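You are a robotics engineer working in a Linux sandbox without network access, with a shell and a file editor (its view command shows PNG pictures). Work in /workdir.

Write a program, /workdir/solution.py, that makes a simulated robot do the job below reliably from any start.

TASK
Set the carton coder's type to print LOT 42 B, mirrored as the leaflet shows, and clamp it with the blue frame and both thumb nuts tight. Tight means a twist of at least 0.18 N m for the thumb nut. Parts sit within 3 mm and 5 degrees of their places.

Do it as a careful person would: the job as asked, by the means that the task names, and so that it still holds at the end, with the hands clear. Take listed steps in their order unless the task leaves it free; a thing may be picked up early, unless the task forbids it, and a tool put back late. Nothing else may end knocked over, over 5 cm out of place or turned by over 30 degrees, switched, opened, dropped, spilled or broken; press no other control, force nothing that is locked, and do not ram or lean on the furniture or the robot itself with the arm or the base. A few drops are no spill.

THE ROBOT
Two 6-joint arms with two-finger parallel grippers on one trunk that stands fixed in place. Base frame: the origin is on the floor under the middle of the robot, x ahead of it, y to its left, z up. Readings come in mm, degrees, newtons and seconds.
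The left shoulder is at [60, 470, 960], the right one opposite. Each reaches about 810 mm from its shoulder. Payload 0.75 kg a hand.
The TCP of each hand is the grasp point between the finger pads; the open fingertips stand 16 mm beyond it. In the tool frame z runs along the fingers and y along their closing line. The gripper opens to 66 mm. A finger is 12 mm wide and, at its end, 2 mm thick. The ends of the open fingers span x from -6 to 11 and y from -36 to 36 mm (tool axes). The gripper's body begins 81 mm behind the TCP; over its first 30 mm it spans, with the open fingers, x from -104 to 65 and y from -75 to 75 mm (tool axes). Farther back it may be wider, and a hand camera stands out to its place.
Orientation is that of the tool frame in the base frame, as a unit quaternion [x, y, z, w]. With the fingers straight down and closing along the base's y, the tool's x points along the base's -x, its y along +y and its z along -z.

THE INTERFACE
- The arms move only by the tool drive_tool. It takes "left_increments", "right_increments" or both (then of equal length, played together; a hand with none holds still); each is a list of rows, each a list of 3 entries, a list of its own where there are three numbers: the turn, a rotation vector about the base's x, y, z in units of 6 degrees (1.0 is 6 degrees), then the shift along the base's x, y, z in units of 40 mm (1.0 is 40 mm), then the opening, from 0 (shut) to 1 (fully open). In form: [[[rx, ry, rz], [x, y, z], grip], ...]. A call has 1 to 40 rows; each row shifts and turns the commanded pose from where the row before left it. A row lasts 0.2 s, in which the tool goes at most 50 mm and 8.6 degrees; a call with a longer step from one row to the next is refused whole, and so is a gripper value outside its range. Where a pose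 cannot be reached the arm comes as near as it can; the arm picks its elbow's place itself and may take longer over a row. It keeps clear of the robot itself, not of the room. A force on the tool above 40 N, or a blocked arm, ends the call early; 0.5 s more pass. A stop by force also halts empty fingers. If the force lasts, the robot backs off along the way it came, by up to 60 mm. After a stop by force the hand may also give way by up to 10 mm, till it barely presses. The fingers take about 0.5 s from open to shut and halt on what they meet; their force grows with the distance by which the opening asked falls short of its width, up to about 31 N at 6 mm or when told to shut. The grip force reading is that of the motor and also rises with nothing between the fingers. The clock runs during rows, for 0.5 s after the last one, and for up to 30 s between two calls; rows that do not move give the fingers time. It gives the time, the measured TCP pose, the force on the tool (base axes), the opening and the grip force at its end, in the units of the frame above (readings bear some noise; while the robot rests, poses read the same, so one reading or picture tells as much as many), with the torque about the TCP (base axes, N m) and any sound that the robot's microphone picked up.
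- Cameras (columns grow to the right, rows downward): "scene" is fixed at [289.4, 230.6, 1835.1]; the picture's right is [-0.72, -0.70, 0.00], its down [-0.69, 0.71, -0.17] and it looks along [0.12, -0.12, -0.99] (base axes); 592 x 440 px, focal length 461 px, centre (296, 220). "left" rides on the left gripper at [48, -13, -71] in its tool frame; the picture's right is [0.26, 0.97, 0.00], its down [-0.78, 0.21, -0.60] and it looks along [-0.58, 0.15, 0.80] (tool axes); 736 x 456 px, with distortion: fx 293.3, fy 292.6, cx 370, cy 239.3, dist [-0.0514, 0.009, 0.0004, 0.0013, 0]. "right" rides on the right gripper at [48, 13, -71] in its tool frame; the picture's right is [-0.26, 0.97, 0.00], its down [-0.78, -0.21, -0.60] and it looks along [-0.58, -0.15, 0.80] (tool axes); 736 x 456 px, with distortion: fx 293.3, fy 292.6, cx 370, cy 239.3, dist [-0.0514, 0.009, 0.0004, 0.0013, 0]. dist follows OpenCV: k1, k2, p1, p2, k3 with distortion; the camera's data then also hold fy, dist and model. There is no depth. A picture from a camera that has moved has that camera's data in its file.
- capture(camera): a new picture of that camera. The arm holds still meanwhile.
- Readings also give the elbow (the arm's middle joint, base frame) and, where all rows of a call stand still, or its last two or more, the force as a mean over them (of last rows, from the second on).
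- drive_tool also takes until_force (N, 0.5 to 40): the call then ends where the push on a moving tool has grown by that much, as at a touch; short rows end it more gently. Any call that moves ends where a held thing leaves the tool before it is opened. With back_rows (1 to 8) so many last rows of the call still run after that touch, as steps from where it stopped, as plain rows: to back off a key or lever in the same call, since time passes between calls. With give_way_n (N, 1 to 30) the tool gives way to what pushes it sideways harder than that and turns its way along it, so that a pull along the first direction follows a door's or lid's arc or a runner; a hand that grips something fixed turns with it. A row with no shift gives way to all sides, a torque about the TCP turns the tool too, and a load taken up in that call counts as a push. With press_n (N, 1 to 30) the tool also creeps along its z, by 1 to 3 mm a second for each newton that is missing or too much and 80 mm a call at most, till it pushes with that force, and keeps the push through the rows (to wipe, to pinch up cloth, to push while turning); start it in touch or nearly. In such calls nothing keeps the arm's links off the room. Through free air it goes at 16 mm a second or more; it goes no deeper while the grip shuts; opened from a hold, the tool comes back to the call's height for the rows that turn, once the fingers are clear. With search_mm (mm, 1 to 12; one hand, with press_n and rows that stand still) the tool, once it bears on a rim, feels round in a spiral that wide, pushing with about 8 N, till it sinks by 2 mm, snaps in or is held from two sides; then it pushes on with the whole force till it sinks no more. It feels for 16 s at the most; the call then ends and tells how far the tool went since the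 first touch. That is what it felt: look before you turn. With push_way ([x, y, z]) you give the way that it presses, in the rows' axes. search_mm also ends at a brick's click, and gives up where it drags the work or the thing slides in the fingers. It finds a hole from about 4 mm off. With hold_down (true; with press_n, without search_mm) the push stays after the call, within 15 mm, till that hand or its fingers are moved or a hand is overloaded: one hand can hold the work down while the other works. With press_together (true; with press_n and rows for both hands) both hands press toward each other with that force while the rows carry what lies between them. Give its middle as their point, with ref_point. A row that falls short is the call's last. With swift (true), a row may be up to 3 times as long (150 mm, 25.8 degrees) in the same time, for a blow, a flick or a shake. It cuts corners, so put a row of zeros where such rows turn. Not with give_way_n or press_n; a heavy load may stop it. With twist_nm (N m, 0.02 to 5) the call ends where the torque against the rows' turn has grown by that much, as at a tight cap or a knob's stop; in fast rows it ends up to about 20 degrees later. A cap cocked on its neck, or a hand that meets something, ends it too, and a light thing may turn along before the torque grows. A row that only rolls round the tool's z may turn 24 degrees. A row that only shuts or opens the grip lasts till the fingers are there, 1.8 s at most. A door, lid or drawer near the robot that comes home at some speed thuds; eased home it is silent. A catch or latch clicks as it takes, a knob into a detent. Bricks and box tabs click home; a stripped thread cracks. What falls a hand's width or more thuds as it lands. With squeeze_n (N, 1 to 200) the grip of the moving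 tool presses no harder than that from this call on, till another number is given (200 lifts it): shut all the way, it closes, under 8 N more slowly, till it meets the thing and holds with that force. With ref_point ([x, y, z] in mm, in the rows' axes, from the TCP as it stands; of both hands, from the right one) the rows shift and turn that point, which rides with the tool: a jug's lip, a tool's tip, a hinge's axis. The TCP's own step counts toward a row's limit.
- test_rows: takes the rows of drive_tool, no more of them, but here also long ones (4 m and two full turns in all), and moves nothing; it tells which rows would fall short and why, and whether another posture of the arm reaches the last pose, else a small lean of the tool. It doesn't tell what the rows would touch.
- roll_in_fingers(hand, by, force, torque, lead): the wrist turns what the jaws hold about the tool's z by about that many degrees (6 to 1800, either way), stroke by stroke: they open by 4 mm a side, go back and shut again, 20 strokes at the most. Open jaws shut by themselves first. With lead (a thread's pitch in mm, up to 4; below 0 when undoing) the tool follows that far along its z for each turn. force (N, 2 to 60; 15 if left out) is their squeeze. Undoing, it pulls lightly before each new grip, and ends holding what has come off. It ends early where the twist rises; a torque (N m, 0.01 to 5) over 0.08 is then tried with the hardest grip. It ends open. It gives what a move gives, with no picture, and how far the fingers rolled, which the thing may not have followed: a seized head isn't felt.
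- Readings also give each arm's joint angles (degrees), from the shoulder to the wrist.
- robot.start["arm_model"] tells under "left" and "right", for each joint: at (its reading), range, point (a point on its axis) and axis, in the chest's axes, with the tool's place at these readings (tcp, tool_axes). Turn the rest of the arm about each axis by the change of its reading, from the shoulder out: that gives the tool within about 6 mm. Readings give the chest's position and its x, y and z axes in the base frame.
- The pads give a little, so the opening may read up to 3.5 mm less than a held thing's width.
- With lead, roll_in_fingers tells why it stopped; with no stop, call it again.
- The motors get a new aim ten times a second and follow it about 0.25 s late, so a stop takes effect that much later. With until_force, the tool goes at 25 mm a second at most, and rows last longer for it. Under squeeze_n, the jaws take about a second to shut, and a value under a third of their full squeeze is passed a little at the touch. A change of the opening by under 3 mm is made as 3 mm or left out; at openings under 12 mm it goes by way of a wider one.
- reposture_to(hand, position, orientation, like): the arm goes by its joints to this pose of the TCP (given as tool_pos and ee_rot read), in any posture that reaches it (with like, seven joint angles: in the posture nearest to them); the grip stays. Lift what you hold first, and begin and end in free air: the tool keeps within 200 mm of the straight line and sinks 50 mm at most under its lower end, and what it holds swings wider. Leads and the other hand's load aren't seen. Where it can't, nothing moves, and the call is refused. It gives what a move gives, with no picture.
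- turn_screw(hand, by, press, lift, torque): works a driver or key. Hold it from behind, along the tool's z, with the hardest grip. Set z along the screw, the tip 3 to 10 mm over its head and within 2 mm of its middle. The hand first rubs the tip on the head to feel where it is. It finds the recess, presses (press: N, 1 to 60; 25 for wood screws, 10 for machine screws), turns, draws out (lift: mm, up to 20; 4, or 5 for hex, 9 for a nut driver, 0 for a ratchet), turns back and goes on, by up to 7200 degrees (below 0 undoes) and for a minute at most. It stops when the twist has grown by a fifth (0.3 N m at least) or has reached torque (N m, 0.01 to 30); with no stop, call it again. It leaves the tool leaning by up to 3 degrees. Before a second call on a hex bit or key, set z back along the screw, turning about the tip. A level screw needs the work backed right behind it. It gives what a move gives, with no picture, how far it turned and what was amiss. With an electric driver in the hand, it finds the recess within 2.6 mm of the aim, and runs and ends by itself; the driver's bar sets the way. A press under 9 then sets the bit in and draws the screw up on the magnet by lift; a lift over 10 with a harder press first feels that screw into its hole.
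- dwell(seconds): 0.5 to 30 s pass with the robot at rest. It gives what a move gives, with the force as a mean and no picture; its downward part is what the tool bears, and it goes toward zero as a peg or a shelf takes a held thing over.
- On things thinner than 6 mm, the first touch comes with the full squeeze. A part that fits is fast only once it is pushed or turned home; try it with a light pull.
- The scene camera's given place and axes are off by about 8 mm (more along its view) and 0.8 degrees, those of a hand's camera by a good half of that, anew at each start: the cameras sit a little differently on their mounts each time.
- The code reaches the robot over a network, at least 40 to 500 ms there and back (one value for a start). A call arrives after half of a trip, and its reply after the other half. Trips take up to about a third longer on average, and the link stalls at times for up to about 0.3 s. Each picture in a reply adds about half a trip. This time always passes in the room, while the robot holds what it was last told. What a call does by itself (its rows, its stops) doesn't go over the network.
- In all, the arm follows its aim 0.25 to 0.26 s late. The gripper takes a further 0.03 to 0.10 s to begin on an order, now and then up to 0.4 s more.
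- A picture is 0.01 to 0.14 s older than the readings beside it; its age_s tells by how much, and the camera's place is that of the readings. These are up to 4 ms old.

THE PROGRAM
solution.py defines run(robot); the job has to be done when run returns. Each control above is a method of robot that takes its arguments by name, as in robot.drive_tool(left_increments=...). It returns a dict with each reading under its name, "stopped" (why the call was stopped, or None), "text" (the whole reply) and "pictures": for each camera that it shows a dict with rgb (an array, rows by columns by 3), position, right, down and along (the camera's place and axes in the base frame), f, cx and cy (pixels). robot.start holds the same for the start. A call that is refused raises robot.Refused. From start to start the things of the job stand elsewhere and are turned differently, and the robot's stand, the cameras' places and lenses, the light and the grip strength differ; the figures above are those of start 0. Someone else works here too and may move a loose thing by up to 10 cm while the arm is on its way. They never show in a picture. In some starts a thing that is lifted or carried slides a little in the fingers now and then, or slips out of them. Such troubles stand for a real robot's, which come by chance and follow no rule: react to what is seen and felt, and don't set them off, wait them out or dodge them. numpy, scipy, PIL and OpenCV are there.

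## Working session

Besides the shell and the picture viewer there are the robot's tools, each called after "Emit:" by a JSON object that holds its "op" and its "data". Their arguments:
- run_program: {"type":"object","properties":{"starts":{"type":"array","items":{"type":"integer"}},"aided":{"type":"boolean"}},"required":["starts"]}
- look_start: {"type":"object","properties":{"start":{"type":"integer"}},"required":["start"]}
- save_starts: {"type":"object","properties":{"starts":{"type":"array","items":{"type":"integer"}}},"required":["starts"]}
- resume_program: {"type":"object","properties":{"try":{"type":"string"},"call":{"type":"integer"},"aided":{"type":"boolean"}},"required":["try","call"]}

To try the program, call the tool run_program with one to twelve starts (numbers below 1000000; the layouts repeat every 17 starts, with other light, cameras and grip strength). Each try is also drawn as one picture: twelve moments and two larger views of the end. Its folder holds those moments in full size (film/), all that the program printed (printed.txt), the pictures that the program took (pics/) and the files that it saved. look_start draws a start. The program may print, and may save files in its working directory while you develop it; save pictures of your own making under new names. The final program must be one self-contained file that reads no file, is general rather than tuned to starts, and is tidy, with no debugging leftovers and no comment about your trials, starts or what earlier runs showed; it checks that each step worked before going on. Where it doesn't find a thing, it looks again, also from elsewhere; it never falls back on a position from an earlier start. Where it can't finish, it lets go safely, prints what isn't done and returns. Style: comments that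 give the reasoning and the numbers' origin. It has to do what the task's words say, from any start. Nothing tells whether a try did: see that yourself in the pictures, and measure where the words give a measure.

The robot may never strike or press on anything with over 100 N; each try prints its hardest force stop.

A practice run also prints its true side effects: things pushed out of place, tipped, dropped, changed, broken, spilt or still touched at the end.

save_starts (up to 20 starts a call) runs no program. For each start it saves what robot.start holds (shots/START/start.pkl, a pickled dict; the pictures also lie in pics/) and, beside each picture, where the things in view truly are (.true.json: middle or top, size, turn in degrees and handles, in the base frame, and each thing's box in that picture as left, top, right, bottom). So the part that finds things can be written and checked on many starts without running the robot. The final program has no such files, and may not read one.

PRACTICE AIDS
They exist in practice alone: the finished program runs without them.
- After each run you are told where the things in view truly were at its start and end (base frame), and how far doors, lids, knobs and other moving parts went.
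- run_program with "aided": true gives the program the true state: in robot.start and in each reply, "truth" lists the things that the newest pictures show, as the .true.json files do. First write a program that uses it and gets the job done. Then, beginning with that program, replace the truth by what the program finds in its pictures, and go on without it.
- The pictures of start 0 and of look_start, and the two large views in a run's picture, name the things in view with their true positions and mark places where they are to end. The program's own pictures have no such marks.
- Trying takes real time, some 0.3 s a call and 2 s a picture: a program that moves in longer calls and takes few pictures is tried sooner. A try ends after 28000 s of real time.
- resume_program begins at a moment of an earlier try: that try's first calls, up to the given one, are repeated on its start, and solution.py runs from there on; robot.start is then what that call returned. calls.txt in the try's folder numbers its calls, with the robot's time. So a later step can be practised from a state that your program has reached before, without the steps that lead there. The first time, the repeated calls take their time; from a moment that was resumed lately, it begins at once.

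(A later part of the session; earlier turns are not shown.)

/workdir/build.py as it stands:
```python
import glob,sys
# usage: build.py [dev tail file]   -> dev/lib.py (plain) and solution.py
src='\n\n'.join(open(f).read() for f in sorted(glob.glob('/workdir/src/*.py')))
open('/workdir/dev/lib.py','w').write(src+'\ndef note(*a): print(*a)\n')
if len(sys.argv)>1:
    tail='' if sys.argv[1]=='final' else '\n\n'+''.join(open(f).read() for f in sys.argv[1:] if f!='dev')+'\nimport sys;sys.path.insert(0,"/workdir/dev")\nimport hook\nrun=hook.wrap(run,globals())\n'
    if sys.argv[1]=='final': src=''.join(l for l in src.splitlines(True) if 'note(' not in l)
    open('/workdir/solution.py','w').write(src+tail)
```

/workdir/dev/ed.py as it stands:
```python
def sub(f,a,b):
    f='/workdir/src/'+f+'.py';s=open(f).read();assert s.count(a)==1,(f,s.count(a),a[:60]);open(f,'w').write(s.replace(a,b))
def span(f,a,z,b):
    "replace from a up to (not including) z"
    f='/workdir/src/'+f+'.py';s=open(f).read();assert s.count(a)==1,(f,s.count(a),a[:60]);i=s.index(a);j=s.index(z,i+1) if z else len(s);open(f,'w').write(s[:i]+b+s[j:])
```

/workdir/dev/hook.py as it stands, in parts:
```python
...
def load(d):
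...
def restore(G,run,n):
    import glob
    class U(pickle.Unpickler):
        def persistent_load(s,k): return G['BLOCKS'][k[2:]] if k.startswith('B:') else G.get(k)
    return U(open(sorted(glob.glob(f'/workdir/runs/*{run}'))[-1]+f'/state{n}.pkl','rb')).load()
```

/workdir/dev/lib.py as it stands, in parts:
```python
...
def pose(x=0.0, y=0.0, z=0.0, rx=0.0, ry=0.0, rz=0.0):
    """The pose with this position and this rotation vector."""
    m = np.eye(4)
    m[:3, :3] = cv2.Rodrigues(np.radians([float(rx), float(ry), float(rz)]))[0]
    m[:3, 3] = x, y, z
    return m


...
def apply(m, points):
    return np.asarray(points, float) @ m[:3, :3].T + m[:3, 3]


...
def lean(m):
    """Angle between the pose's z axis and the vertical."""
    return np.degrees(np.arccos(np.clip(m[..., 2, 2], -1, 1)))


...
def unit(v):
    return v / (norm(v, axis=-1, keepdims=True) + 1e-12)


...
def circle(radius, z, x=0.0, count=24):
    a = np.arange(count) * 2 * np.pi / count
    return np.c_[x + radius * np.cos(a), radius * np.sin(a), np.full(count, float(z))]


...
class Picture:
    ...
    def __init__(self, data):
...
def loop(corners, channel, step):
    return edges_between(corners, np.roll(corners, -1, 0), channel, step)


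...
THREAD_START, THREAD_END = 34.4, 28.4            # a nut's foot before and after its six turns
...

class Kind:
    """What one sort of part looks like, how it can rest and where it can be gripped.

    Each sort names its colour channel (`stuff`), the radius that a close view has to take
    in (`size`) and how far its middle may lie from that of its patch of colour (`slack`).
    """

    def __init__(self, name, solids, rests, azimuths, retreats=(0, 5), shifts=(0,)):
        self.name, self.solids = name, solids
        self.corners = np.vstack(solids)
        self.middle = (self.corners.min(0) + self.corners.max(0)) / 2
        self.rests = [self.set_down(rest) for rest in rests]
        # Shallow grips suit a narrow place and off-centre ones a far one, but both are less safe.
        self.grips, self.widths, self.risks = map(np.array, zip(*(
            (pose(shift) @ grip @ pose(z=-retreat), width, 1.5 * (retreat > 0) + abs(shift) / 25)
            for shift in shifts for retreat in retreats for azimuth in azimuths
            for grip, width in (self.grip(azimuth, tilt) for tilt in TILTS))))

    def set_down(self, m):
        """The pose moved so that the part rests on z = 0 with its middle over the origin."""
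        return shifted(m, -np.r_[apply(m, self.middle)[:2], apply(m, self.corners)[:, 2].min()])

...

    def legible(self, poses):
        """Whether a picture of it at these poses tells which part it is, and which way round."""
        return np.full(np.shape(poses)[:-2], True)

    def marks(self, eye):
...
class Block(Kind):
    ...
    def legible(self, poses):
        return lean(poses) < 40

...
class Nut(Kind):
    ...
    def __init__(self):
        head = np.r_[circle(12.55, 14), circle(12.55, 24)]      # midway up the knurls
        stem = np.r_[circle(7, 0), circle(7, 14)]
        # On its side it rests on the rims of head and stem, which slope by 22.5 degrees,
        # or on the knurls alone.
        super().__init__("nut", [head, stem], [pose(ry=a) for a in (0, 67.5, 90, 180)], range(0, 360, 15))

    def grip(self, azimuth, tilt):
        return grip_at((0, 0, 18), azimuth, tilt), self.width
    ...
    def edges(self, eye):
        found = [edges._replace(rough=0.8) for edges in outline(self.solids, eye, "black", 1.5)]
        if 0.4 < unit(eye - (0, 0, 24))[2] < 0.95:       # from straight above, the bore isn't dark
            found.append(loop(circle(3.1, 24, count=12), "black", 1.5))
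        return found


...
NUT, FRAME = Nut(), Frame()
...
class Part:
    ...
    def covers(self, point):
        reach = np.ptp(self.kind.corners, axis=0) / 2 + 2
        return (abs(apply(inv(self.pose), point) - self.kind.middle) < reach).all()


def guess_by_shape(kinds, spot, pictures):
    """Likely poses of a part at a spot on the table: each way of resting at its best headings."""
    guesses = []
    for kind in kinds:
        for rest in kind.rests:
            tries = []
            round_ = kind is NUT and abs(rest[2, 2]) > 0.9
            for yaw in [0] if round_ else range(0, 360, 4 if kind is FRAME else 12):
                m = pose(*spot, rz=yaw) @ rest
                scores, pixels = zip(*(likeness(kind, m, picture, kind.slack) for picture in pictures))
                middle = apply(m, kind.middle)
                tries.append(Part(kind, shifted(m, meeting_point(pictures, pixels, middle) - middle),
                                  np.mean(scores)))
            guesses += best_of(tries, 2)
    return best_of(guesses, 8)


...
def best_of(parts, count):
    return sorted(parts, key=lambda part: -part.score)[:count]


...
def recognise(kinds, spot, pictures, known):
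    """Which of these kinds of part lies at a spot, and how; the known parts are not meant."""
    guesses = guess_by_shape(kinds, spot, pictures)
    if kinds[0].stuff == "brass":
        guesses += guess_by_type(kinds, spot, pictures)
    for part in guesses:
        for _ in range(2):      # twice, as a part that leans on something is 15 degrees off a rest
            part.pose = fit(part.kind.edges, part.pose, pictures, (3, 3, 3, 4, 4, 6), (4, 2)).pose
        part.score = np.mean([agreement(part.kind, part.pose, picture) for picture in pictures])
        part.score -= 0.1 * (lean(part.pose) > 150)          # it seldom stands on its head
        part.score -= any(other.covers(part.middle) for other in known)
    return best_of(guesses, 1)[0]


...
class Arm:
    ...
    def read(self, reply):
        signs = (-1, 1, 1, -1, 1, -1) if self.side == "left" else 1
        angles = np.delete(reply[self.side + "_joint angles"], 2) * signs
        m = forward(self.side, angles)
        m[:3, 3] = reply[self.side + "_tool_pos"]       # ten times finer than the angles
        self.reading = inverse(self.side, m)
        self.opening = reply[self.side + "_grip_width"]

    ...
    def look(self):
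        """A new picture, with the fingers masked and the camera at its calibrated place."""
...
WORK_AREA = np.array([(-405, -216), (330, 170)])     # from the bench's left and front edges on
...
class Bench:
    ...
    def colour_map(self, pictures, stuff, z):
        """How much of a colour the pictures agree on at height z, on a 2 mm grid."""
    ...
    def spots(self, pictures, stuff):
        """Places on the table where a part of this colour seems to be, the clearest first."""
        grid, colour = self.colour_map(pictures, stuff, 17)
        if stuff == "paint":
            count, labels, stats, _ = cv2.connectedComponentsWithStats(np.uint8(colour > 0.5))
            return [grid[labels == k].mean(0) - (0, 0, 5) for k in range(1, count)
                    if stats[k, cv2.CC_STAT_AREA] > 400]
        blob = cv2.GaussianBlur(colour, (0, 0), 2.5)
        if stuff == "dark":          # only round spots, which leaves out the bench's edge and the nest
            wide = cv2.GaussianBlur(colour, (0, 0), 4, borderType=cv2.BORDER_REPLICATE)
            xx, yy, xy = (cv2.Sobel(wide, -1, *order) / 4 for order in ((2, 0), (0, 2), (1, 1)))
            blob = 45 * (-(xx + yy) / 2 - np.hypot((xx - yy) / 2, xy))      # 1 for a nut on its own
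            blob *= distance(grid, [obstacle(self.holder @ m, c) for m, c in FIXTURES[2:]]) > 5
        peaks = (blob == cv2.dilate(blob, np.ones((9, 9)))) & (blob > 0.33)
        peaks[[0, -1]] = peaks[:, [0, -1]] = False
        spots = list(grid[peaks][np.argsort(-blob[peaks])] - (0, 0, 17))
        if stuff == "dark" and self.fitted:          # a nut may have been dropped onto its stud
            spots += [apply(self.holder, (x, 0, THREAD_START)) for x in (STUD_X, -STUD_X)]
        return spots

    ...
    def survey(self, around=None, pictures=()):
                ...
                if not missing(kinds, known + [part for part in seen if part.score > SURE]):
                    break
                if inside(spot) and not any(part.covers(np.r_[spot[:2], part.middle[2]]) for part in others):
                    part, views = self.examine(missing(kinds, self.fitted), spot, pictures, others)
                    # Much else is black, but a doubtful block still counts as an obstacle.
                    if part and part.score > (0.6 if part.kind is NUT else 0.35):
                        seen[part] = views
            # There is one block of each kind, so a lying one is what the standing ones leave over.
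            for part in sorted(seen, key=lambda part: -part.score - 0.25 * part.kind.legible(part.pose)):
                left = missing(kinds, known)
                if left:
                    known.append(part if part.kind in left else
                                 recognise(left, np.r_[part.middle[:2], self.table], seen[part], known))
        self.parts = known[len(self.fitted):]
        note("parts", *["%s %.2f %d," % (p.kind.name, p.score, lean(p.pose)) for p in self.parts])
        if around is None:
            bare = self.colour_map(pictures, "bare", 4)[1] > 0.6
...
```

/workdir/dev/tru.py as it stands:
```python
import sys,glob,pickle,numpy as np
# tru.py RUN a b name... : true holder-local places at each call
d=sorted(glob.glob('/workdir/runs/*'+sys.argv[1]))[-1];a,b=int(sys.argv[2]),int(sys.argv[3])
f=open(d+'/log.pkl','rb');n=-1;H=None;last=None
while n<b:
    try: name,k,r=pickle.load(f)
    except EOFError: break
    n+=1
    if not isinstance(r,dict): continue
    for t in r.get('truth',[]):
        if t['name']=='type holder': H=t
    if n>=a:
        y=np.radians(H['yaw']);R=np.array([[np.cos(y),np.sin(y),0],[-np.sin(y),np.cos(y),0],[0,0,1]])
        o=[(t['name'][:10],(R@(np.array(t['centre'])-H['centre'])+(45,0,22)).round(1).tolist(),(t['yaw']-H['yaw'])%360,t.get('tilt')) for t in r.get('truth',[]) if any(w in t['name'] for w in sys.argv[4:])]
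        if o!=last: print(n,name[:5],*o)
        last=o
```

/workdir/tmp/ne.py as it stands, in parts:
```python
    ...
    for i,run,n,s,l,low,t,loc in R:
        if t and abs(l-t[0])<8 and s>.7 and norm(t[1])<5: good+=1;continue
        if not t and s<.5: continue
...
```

View /workdir/tmp/a.png

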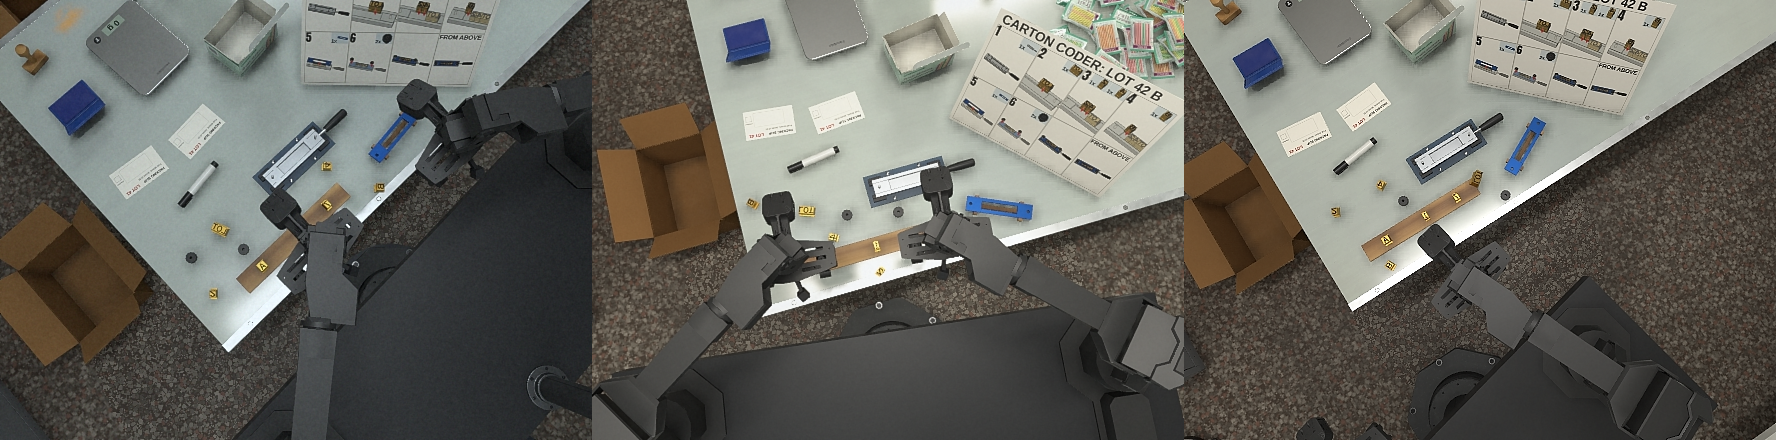

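```bash
cd /workdir && cat > tmp/e.py <<'E'
import sys;sys.path.insert(0,'dev')
from ed import *
# --- nut model
sub('c_parts','''        if 0.4 < unit(eye - (0, 0, 24))[2] < 0.95:       # from straight above, the bore isn't dark
            found.append(loop(circle(3.1, 24, count=12), "black", 1.5))
        return found
''','''        for end, way in (24, 1), (0, -1):
            if 0.4 < way * unit(eye - (0, 0, end))[2] < 0.95:        # end on, the bore isn't dark
                found.append(loop(circle(3.1, end, count=12)[::way], "black", 1.5))
        return found

    def oddity(self, m, ground):
        """From above, one on its head looks like an upright one that is sunk by 14 mm."""
        height = apply(m, self.corners)[:, 2].min() - ground
        return np.interp(height, (-15, -3, 3, 8), (0.3, 0, 0, 0.04))
''')
sub('c_parts','''        super().__init__("nut", [head, stem], [pose(ry=a) for a in (0, 67.5, 90, 180)], range(0, 360, 15))
''','''        super().__init__("nut", [head, stem], [pose(ry=a) for a in (0, 67.5, 90, 180)], range(0, 360, 15))
        self.stances = self.rests + [self.set_down(pose(ry=a)) for a in (30, 120, 150)]     # on an edge
''')
sub('c_parts','''        self.rests = [self.set_down(rest) for rest in rests]
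''','''        self.rests = self.stances = [self.set_down(rest) for rest in rests]
''')
sub('c_parts','''    def legible(self, poses):
        """Whether a picture of it at these poses tells which part it is, and which way round."""
        return np.full(np.shape(poses)[:-2], True)
''','''    def oddity(self, m, ground):
        """By how much pose m has to match a picture better than others do, to be believed."""
        return 0.1 * (lean(m) > 150)         # it seldom stands on its head
''')
sub('c_parts','''    def legible(self, poses):
        return lean(poses) < 40

''','')
sub('c_parts','''class Kind:
''','''def upright(poses):
    """Only a part that stands shows for sure which one it is, and which way round."""
    return lean(poses) < 40


class Kind:
''')
sub('c_parts','''        for rest in kind.rests:
            tries = []''','''        for rest in kind.stances:
            tries = []''')
sub('c_parts','''            guesses += best_of(tries, 2)
    return best_of(guesses, 8)''','''            guesses += best_of(tries, 2)
    return best_of(guesses, 12 if NUT in kinds else 8)''')
sub('c_parts','''        part.score -= 0.1 * (lean(part.pose) > 150)          # it seldom stands on its head
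        part.score -= any(other.covers(part.middle) for other in known)
    return best_of(guesses, 1)[0]''','''        part.score -= any(other.covers(part.middle) for other in known)
    return max(guesses, key=lambda part: part.score - part.kind.oddity(part.pose, spot[2]))''')
sub('e_bench','0.25 * part.kind.legible(part.pose)','0.25 * upright(part.pose)')
sub('e_bench','(x, 0, THREAD_START)) for x','(x, 0, THREAD_END)) for x')
E
python3 tmp/e.py && python3 build.py && sed -i 's/and norm(t\[1\])<5/and abs(t[1][2])<4/' tmp/ne.py && time OMP_NUM_THREADS=1 python3 tmp/ne.py; grep -n "legible" src/*.py
```

```text
6 /026_start1 125 0.84 lean 17 low -0.0 TRUE 0 [-0.6 -0.9  1.1] 12 [-363.   -8.]
51 /026_start4 589 0.86 lean 17 low 0.1 TRUE 0 [-5.9  0.2 -0. ] 14 [-43. -72.]
82 /026_start6 552 0.55 lean 149 low 4.6 None [-243.  106.]
91 /026_start6 636 0.70 lean 92 low 0.2 TRUE 90 [ 3.   7.7 -0.8] 14 [-171.   92.]
103 /026_start6 761 0.69 lean 64 low 1.0 TRUE 90 [ 3.7  8.  -1.6] 14 [-171.   92.]
110 /026_start6 806 0.50 lean 176 low -3.5 None [-263.  100.]
138 028_start13 80 0.51 lean 118 low -3.1 None [-241.  104.]
158 /028_start7 78 0.53 lean 63 low -4.2 None [-249.  108.]
208 /031_start1 71 0.85 lean 17 low 0.4 TRUE 0 [-1.5  1.1  2.8] 11 [-359.  -10.]
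211 031_start12 69 0.66 lean 26 low 2.3 TRUE 0 [ 1.1 -4.9  2.4] 14 [-263. -192.]
232 /031_start5 87 0.53 lean 71 low -2.8 None [-261.  103.]
238 /031_start8 82 0.30 lean 60 low 15.8 TRUE 0 [ 2.7 -4.9 13.8] 14 [-313. -188.]
253 032_start12 72 0.51 lean 67 low -3.0 None [-267.  100.]
254 032_start12 76 0.51 lean 174 low -5.4 None [-260.  106.]
256 032_start12 80 0.52 lean 175 low -5.1 None [-241.  106.]
286 /032_start3 260 0.90 lean 21 low 1.8 TRUE 0 [-0.2  2.   3. ] 13 [-235.  -56.]
311 034_start25 577 0.95 lean 179 low 1.9 None [-159.   58.]
339 034_start27 951 0.54 lean 65 low -7.4 None [-259.  108.]
363 /034_start4 346 0.90 lean 10 low 0.1 TRUE 0 [-4.4 -2.1 -0.7] 14 [-159.  -46.]
365 /034_start4 461 0.93 lean 178 low 1.7 None [-131.  -92.]
367 /034_start4 499 0.93 lean 177 low 1.2 None [-135.  -92.]
388 /034_start4 947 0.70 lean 76 low -2.2 TRUE 66 [-4.2  0.  -3.4] 13 [-137.  152.]
239 good of 249
src/f_hand.py:66:        direct = np.where(part.kind.legible(part.pose), final, np.inf)
src/f_hand.py:71:            finishing = np.where(part.kind.legible(places)[:, None, None], final, np.inf)
src/f_hand.py:104:            unread = not part.kind.legible(part.pose)
src/f_hand.py:141:        if seen and seen.kind is not block.kind and not seen.kind.legible(seen.pose):
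real	2m16.701s
user	4m21.323s
sys	0m4.153s
```

```bash
cd /workdir && grep -n "TROUBLE\|DROP" runs/034_start11/out.txt | cut -c1-150
```

```text
36:[98 235s] DROP LOT [-46.   4.  92.] 0.00
37:[98 235s] TROUBLE test drop
62:[140 296s] DROP 4 [-212. -162.   97.] 0.00
63:[140 296s] TROUBLE test drop
99:[205 410s] DROP 2 [-167.   37.  101.] 0.00
100:[205 410s] TROUBLE test drop
130:[256 498s] DROP B [-149.    0.   94.] 0.00
131:[256 498s] TROUBLE test drop
146:[286 546s] TROUBLE the left arm halted: stopped in row 7 (left hand): the held thing left the tool; the commanded pose is now the measured one
158:[335 623s] TROUBLE the B is not to be seen
171:[382 710s] TROUBLE the B is not to be seen
215:[478 888s] TROUBLE the left arm halted: stopped in row 7 (left hand): the held thing left the tool; the commanded pose is now the measured one
246:[529 966s] DROP nut [-40.  34.  91.] 0.00
247:[529 966s] TROUBLE test drop
276:[583 1070s] DROP nut [-325. -122.   81.] 0.00
277:[583 1070s] TROUBLE test drop
```

```bash
cd /workdir && sed -i 's/for a in (30, 120, 150)\]     # on an edge/for a in (120, 150)]      # against an edge/' src/c_parts.py && ./w 034_start11 256 440 && python3 dev/tru.py 034_start11 256 440 "B"
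```

```text
256 DROP B [-149. 0. 94.] 0.00
256 TROUBLE test drop
263 inspect LOT 0.94 194 [1.67 1.03 -0.78 -0.38 -0.21 -0.09] 0.62
263 inspect 4 0.97 89 [1.55 1.31 -0.72 0.11 -0.21 -0.16] 0.23
263 inspect 2 0.96 90 [1.24 1.15 -0.88 0.08 -0.56 0.55] 0.38
275 spot [476. 302. 755.] B 0.82 [476.02 307.85 766.53] 1
275 parts frame 0.92 2, 7 0.73 2, nut 0.89 2, nut 0.85 1, A 0.77 1, B 0.82 0,
275 plan B left 2 0.00 0.00 0.00 0.00
277 measure B 0.98 136 [0.53 0.16 0.01 -0.06 -1.43 -0.94]
283 shut [0.36 0.37 -0.49] 17.00 18.00
285 hold B 0.98 [-0.02 0.05 -0.18] 0.98 [0. -0.37 -0.92]
285 entry -36.70 -32.70 -32.70 0.00 True
286 TROUBLE the left arm halted: stopped in row 7 (left hand): the held thing left the tool; the commanded pose is now the measured one
293 inspect LOT 0.98 201 [1.03 0.81 -0.22 -0.87 0.34 0.22] 0.61
293 inspect 4 0.96 88 [0.91 1.39 -0.13 0.21 0.58 -0.22] 0.24
293 inspect 2 0.93 87 [0.66 1.04 -0.55 -0.28 0.33 0.54] 0.40
301 parts frame 0.92 2, 7 0.73 2, nut 0.89 2, nut 0.85 1, A 0.77 1,
319 spot [383. -76. 767.] frame 0.95 [383.31 -76.31 770.37] 1
323 spot [557. 348. 755.] 7 0.87 [561.02 344.12 765.43] 93
327 spot [352. 326. 755.] A 0.77 [355.46 327.71 774.12] 1
331 spot [367. 462. 755.] nut 0.93 [368.72 460.29 765.24] 3
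335 spot [493. 430. 755.] nut 0.91 [494.04 427.51 764.65] 7
335 parts frame 0.95 0, A 0.77 0, 7 0.87 92, nut 0.93 2, nut 0.91 7,
335 TROUBLE the B is not to be seen
342 inspect LOT 0.99 203 [0.83 0.82 -0.51 -0.23 0.84 0.04] 0.61
342 inspect 4 0.96 88 [0.82 0.89 -0.27 -0.19 0.69 -0.05] 0.15
342 inspect 2 0.97 91 [0.65 0.64 -0.43 -0.46 0.38 0.23] 0.41
362 spot [383. -78. 767.] frame 0.91 [383.32 -76.42 771.87] 3
366 spot [557. 348. 755.] 1 0.78 [561.26 344.22 764.91] 85
370 spot [358. 327. 755.] A 0.69 [354.67 327.89 774.54] 4
374 spot [355. 328. 755.] A 0.72 [354.8 327.71 774.55] 3
376 spot [360. 209. 755.] 1 0.71 [362.18 212.6 775.32] 3
380 spot [369. 462. 755.] nut 0.95 [368.96 460.52 765.07] 2
382 spot [495. 428. 755.] nut 0.95 [494.71 427.64 764.51] 1
382 parts frame 0.91 3, A 0.72 3, 1 0.71 2, 7 0.75 85, nut 0.95 0, nut 0.95 1,
382 TROUBLE the B is not to be seen
389 inspect LOT 0.92 189 [1.35 1.02 -0.44 -0.57 -0.18 0.33] 0.61
389 inspect 4 0.96 88 [1.12 1.42 -0.31 0.2 0.16 0.04] 0.22
391 inspect 2 0.97 91 [0.95 1.26 -0.41 -0. -0.23 0.26] 0.41
413 spot [384. -77. 767.] frame 0.91 [383.52 -76.63 771.09] 3
417 spot [555. 348. 755.] 1 0.79 [560.58 343.92 765.93] 85
421 spot [352. 328. 755.] A 0.74 [355.07 327.23 774.99] 1
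425 spot [360. 209. 755.] 1 0.70 [362.32 212.34 775.44] 1
427 spot [495. 430. 755.] nut 0.95 [494.85 427.2 765.96] 1
431 spot [367. 462. 755.] nut 0.89 [368.97 460.09 765.11] 4
431 parts frame 0.91 2, A 0.74 0, 1 0.70 0, B 0.79 90, nut 0.95 0, nut 0.89 3,
431 plan B left 0 60.00 0.79 3.27 0.00
433 measure B 0.78 108 [1.63 -1.03 -0.94 0.62 -1.35 -0.23]
436 shut [-0.4 0.21 -0.45] 17.00 18.00
438 hold B 0.91 [-0.31 0.02 0.21] 0.98 [-0.16 -0.76 1.16]
440 hold B 0.87 [0.01 0.03 0.15] 0.98 [0.14 -0.27 0.52]
256 drive
```

```bash
cd /workdir && cat dev/replay.py; cat tmp/f40.py; grep -h "\] parts" runs/03[124]*/out.txt | awk '{gsub(/\[/,"",$1); if ($1+0<100) print}' | cut -c1-150
```

```text
import sys,os,runpy;sys.path.insert(0,'/workdir/dev')
import hook,glob
def replay(run,stop=1e9,f='/workdir/solution.py'):
    "returns the globals and the stack's locals (by function name) where the replay ended"
    d=sorted(glob.glob(f'/workdir/runs/*{run}'))[-1];os.makedirs('/workdir/tmp/dry',exist_ok=True);os.chdir('/workdir/tmp/dry')
    G={'__name__':'sol','KEEP':[]};exec(compile(open(f or d+'/solution.py').read(),f or d+'/solution.py','exec'),G);L={}
    try: G['run'](hook.Replay(d,stop))
    except hook.End as e:
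        tb=(e.__cause__ or e).__traceback__
        while tb: L[tb.tb_frame.f_code.co_name]=tb.tb_frame.f_locals;tb=tb.tb_next
        print('ended',e,list(L)[2:-1])
    os.chdir('/workdir');return G,L
if __name__=='__main__': replay(sys.argv[1]);print(open('/workdir/tmp/dry/out.txt').read()[-int(sys.argv[2]) if len(sys.argv)>2 else 0:])
import sys;sys.path.insert(0,'/workdir/dev')
from dbg import *
import lib,hook
j=hook.restore(vars(lib),sys.argv[1],int(sys.argv[2]))
fr=[p for p in j.parts if p.kind is FRAME][0]
print([(p.kind.name,apply(inv(j.holder),p.middle).round().tolist()) for p in j.parts])
print('shoulders',[apply(inv(j.holder),SHOULDER[k]).round() for k in SHOULDER])
places = np.array([pose(0, 0, FLOOR + FOOT, rz=yaw) @ pose(rx=roll) for yaw in (0, 180) for roll in ROLLS])
c=j.grip_costs(fr,j.holder@raised(places,4))
def show(t,c): print(t,[(j.workers[a].side[0],g//len(TILTS),TILTS[g%len(TILTS)],round(c[a,g],1)) for a,g in zip(*np.nonzero(np.isfinite(c)))][:8])
show('final',c.min(0));show('take',j.grip_costs(fr,fr.pose[None])[0])
P=j.resting_places(fr);print(len(P));t=j.grip_costs(fr,P)
for a in range(2):
    ok=np.isfinite(t[:,a]).any(1);print(j.workers[a].side,ok.sum(),[(six(inv(j.holder)@p)[[0,1,5]].round().tolist()) for p in P[ok]][:12])
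cv2.imwrite('/workdir/tmp/a.png',cv2.resize(np.uint8((j.room*4).clip(0,120)+100*(j.room>16))[::-1],None,fx=2.5,fy=2.5))
75 201s] parts frame 0.90 2, LOT 0.86 2, 2 0.83 0, 7 0.83 1, 4 0.82 10, B 0.80 0, A 0.80 1, 1 0.79 2, nut 0.92 2, nut 0.84 4,
73 168s] parts frame 0.94 2, 2 0.84 0, B 0.83 2, 7 0.83 0, 1 0.83 1, 4 0.82 0, nut 0.96 1, nut 0.85 6,
73 168s] parts
73 168s] parts
73 168s] parts
73 168s] parts
73 168s] parts
73 168s] parts
73 168s] parts
73 168s] parts
73 168s] parts
73 168s] parts
73 168s] parts
73 168s] parts
73 168s] parts
92 227s] parts frame 0.91 0, 2 0.89 1, B 0.84 1, LOT 0.84 2, 4 0.84 1, 1 0.77 0, 7 0.76 1, A 0.75 0, nut 0.91 3, nut 0.89 1,
79 189s] parts frame 0.82 2, LOT 0.89 6, 4 0.86 0, 2 0.83 0, B 0.81 1, 1 0.80 1, A 0.77 0, 7 0.73 0, nut 0.90 0, nut 0.88 2,
79 215s] parts frame 0.92 0, LOT 0.90 0, B 0.86 1, 4 0.86 0, 1 0.82 0, 7 0.82 1, A 0.81 0, 2 0.82 90, nut 0.91 0, nut 0.90 0,
65 159s] parts frame 0.92 2, LOT 0.89 1, 2 0.88 0, 4 0.86 0, A 0.83 0, B 0.82 1, 1 0.73 1, 7 0.72 1, nut 0.91 3, nut 0.85 2,
87 193s] parts frame 0.93 1, LOT 0.85 0, 2 0.83 0, A 0.81 1, 1 0.80 1, 7 0.77 0, 4 0.72 3, B 0.88 99, nut 0.89 3,
86 196s] parts frame 0.90 2, B 0.89 1, LOT 0.86 0, 2 0.85 0, 1 0.82 0, A 0.80 0, 4 0.78 0, 7 0.77 0, nut 0.95 0,
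76 204s] parts frame 0.91 1, LOT 0.86 0, B 0.84 1, 2 0.83 0, 7 0.83 1, A 0.83 0, 4 0.82 10, 1 0.81 0, nut 0.89 4, nut 0.87 0,
73 192s] parts frame 0.88 2, B 0.89 0, 2 0.84 1, 4 0.83 2, LOT 0.83 15, 7 0.78 0, A 0.73 3, 1 0.70 1, nut 0.92 2, nut 0.86 2,
86 231s] parts frame 0.91 2, LOT 0.87 0, 2 0.85 0, A 0.84 1, B 0.83 0, 7 0.81 1, 1 0.78 0, 4 0.78 0, nut 0.91 0, nut 0.90 2,
75 183s] parts frame 0.88 1, LOT 0.87 7, 4 0.84 0, 2 0.84 1, B 0.82 0, 1 0.80 0, A 0.72 1, 7 0.71 1, nut 0.90 3, nut 0.82 1,
67 164s] parts frame 0.91 2, 2 0.89 1, B 0.89 1, 4 0.87 0, LOT 0.84 2, A 0.83 1, 1 0.79 2, 7 0.72 1, nut 0.90 2, nut 0.85 5,
59 131s] parts frame 0.90 2, 4 0.90 1, 2 0.89 0, B 0.87 0, LOT 0.84 16, A 0.80 1, 7 0.75 0, 1 0.72 0, nut 0.92 3, nut 0.89 1,
74 159s] parts frame 0.90 2, 4 0.90 1, 2 0.89 0, B 0.87 0, A 0.80 1, 1 0.72 0, nut 0.89 1, LOT 0.82 15, 7 0.76 0, nut 0.92 3,
89 187s] parts frame 0.90 2, 4 0.90 1, 2 0.89 0, B 0.87 0, A 0.80 1, 1 0.72 0, nut 0.89 1, LOT 0.84 15, 7 0.80 0, nut 0.89 3,
78 188s] parts frame 0.92 2, 4 0.91 0, 2 0.89 0, LOT 0.88 0, B 0.87 2, 1 0.82 5, A 0.80 1, 7 0.78 0, nut 0.90 1, nut 0.88 1,
73 180s] parts frame 0.90 0, LOT 0.89 1, 4 0.84 1, A 0.83 0, B 0.82 1, 2 0.76 4, 7 0.74 1, nut 0.93 1, nut 0.90 2,
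99 225s] parts frame 0.90 0, 4 0.84 1, 2 0.76 4, 7 0.74 1, nut 0.93 1, nut 0.90 2, A 0.82 1, B 0.82 1, LOT 0.78 100,
89 221s] parts frame 0.92 2, B 0.85 0, 4 0.84 0, 2 0.83 0, LOT 0.83 1, 1 0.77 1, A 0.75 1, 7 0.73 2, nut 0.89 2, nut 0.85 1,
74 176s] parts frame 0.92 0, B 0.92 2, 4 0.90 0, 2 0.89 0, LOT 0.86 1, A 0.78 1, 7 0.73 1, 1 0.71 1, nut 0.94 0, nut 0.88 0,
57 134s] parts frame 0.94 0, 4 0.88 0, 2 0.87 0, LOT 0.84 14, B 0.84 1, A 0.83 1, 1 0.82 1, 7 0.80 1, nut 0.93 0, nut 0.93 3,
87 190s] parts frame 0.94 0, 4 0.88 0, 2 0.87 0, B 0.84 1, A 0.83 1, 1 0.82 1, nut 0.93 0, LOT 0.80 0, 7 0.76 1, nut 0.88 0,
78 199s] parts frame 0.81 1, LOT 0.89 1, 2 0.89 0, 4 0.87 1, B 0.87 1, 7 0.78 0, 1 0.78 0, A 0.74 4, nut 0.88 2, nut 0.85 0,
80 222s] parts frame 0.92 1, 4 0.89 0, LOT 0.89 2, 2 0.88 0, B 0.83 1, A 0.78 0, 7 0.76 0, 1 0.70 1, nut 0.89 2, nut 0.86 1,
74 171s] parts frame 0.94 1, 4 0.88 1, B 0.86 1, LOT 0.84 1, A 0.79 2, 7 0.74 1, 1 0.73 1, 2 0.86 90, nut 0.89 0, nut 0.83 0,
```

```bash
cd /workdir && cat > dev/pics.py <<'E'
import sys,glob;sys.path.insert(0,'/workdir/dev')
from dbg import *
import lib,hook
def pics(run,a,b):
    "job state and the calibrated pictures of calls a..b"
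    d=sorted(glob.glob('/workdir/runs/*'+run))[-1]
    ns=sorted(int(f.split('state')[-1][:-4]) for f in glob.glob(d+'/state*.pkl'))
    j=hook.restore(vars(lib),run,max([n for n in ns if n<=a] or ns[:1]));P=[]
    for n,(name,k,r) in enumerate(hook.load(d)):
        if n>b: break
        if not isinstance(r,dict): continue
        if name=='capture':
            if n>=a and k['camera']!='scene':
                arm=j.arms[k['camera']=='right'];arm.robot=type('R',(),{'capture':staticmethod(lambda camera:r)});p=arm.look();p.n=n;p.truth=r.get('truth');P.append(p)
        else:
            for arm in j.arms: arm.read(r)
    return j,P
E
python3 build.py; cat > tmp/p1.py <<'E'
import sys;sys.path.insert(0,'/workdir/dev')
from pics import *
j,P=pics('034_start11',302,315)
print([p.n for p in P]);I=[]
for z in (17,25):
    g,c=j.colour_map(P,'brass',z);b=cv2.GaussianBlur(c,(0,0),2.5);pk=(b==cv2.dilate(b,np.ones((9,9))))&(b>.12)
    print(z,[(apply(inv(j.holder),q)[:2].round().tolist(),round(float(v),2)) for q,v in zip(g[pk],b[pk])])
while len(P)%3:P.append(P[0])
cv2.imwrite('tmp/a.png',cv2.resize(np.vstack([np.hstack([p.rgb[...,::-1] for p in P[i:i+3]]) for i in range(0,len(P),3)]),None,fx=.7,fy=.7,interpolation=3))
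E
python3 tmp/p1.py
```

```text
[303, 305, 307, 309, 311, 313, 315]
17 [([-23.0, -142.0], 0.16), ([-111.0, -140.0], 0.23), ([-231.0, -138.0], 0.59), ([13.0, 0.0], 0.61), ([29.0, 2.0], 0.58), ([-11.0, 4.0], 0.66), ([-237.0, 68.0], 0.96)]
25 [([-23.0, -136.0], 0.25), ([-115.0, -134.0], 0.3), ([-231.0, -132.0], 0.62), ([13.0, -2.0], 0.67), ([-15.0, 2.0], 0.65), ([-237.0, 64.0], 0.93)]
```

View /workdir/tmp/a.png

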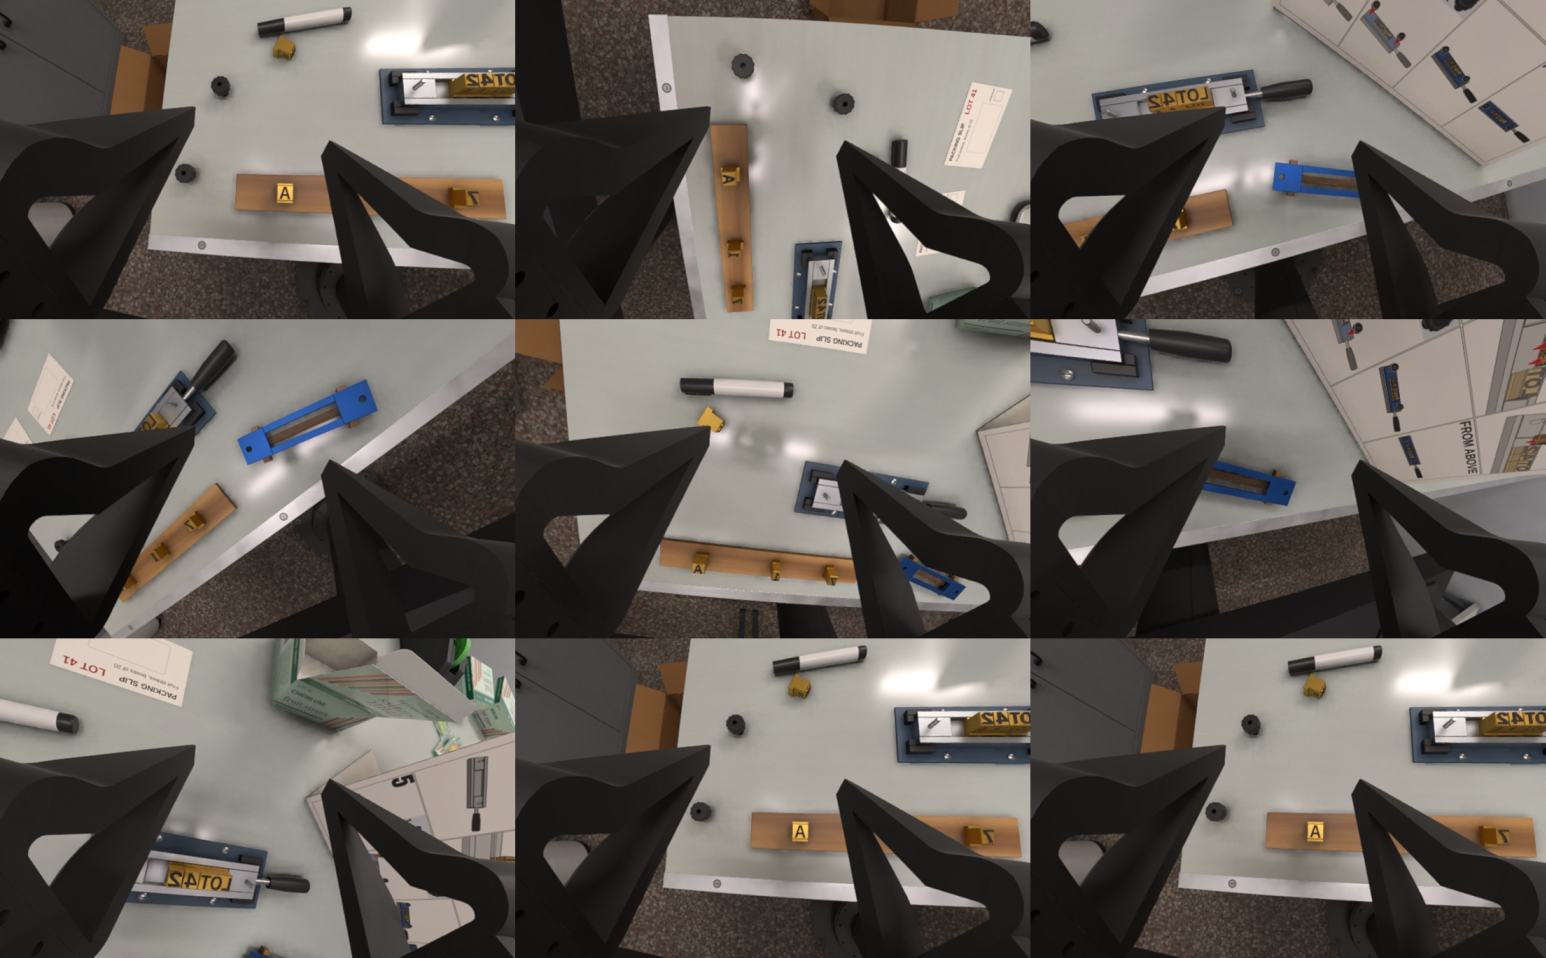

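```bash
cd /workdir && cat > tmp/p2.py <<'E'
import sys;sys.path.insert(0,'/workdir/dev')
from pics import *
lib.WORK_AREA[1,1]=290
for d in sorted(glob.glob('runs/03[124]*')):
    run=d.split('/')[-1]
    L=open(d+'/out.txt').read().split('\n');n=int([l for l in L if '] spot' in l][0][1:].split()[0])
    j,P=pics(run,12,n);o=[]
    g,c=j.colour_map(P,'brass',21);b=cv2.GaussianBlur(c,(0,0),2.5);pk=(b==cv2.dilate(b,np.ones((9,9))))&(b>.08)
    loc=lambda s:apply(inv(j.holder),s)[:2].round().astype(int).tolist()
    print(run,np.sort(b[pk])[::-1].round(2)[4:],[loc(q) for q in g[pk&(b>.14)] if loc(q)[1]>100],'paint',[loc(s) for s in j.spots(P,'paint')][1:],'dark',[loc(s) for s in j.spots(P,'dark')][2:])
E
python3 tmp/p2.py
```

```text
031_start1 [0.64 0.62 0.59] [] paint [] dark [[-143, 108], [199, -126], [133, -150]]
031_start12 [0.55 0.53 0.5  0.49 0.13 0.12] [] paint [] dark [[205, -94], [267, -122], [-101, 54], [-85, -34]]
031_start13 [0.78 0.73 0.7  0.3  0.26 0.21 0.21] [] paint [] dark [[105, -134], [177, -136]]
031_start14 [0.72 0.6  0.56] [] paint [] dark [[-95, 26]]
031_start15 [0.7  0.69 0.62 0.39 0.28 0.27 0.23 0.13 0.12] [] paint [] dark [[155, -164]]
031_start16 [0.57 0.56 0.51 0.48] [] paint [] dark [[237, -120], [161, -122]]
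031_start5 [0.78 0.76 0.6  0.51 0.2  0.14 0.12 0.08] [] paint [] dark [[253, -124], [-265, 90], [183, -122]]
031_start8 [0.54 0.48 0.44] [] paint [] dark [[-217, -46], [239, -106], [-143, 108], [169, -122]]
032_start1 [0.61 0.61 0.59] [] paint [] dark [[199, -126], [133, -150], [-143, 108]]
032_start10 [0.67 0.61 0.52 0.52] [] paint [] dark [[147, -118]]
032_start12 [0.74 0.73 0.57 0.53 0.3  0.27 0.26 0.21 0.2  0.2  0.2 ] [] paint [] dark [[269, -122], [-281, -190]]
032_start14 [0.75 0.65 0.63 0.59] [] paint [] dark [[-87, 34], [259, -128]]
032_start16 [0.58 0.55 0.49 0.45] [] paint [] dark [[237, -122]]
032_start27 [0.66 0.57 0.52] [] paint [] dark [[-95, 22], [211, -84]]
032_start3 [0.71 0.6  0.5  0.17 0.17 0.14 0.12 0.09 0.08] [] paint [] dark []
032_start9 [0.69 0.46 0.44] [] paint [] dark [[-95, 24]]
034_start11 [0.5  0.42 0.41] [] paint [] dark [[139, -122], [-139, 108]]
034_start25 [0.74 0.73 0.65 0.28 0.21 0.16 0.15 0.1 ] [] paint [] dark [[169, -122], [-95, 20]]
034_start27 [0.69 0.61 0.61] [] paint [] dark [[147, -118], [213, -86]]
034_start3 [0.73 0.57 0.5  0.18 0.08] [] paint [] dark [[-231, 50]]
034_start4 [0.61 0.58 0.58 0.44 0.08] [] paint [] dark []
034_start40 [0.75 0.64 0.51 0.5 ] [] paint [] dark []
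```

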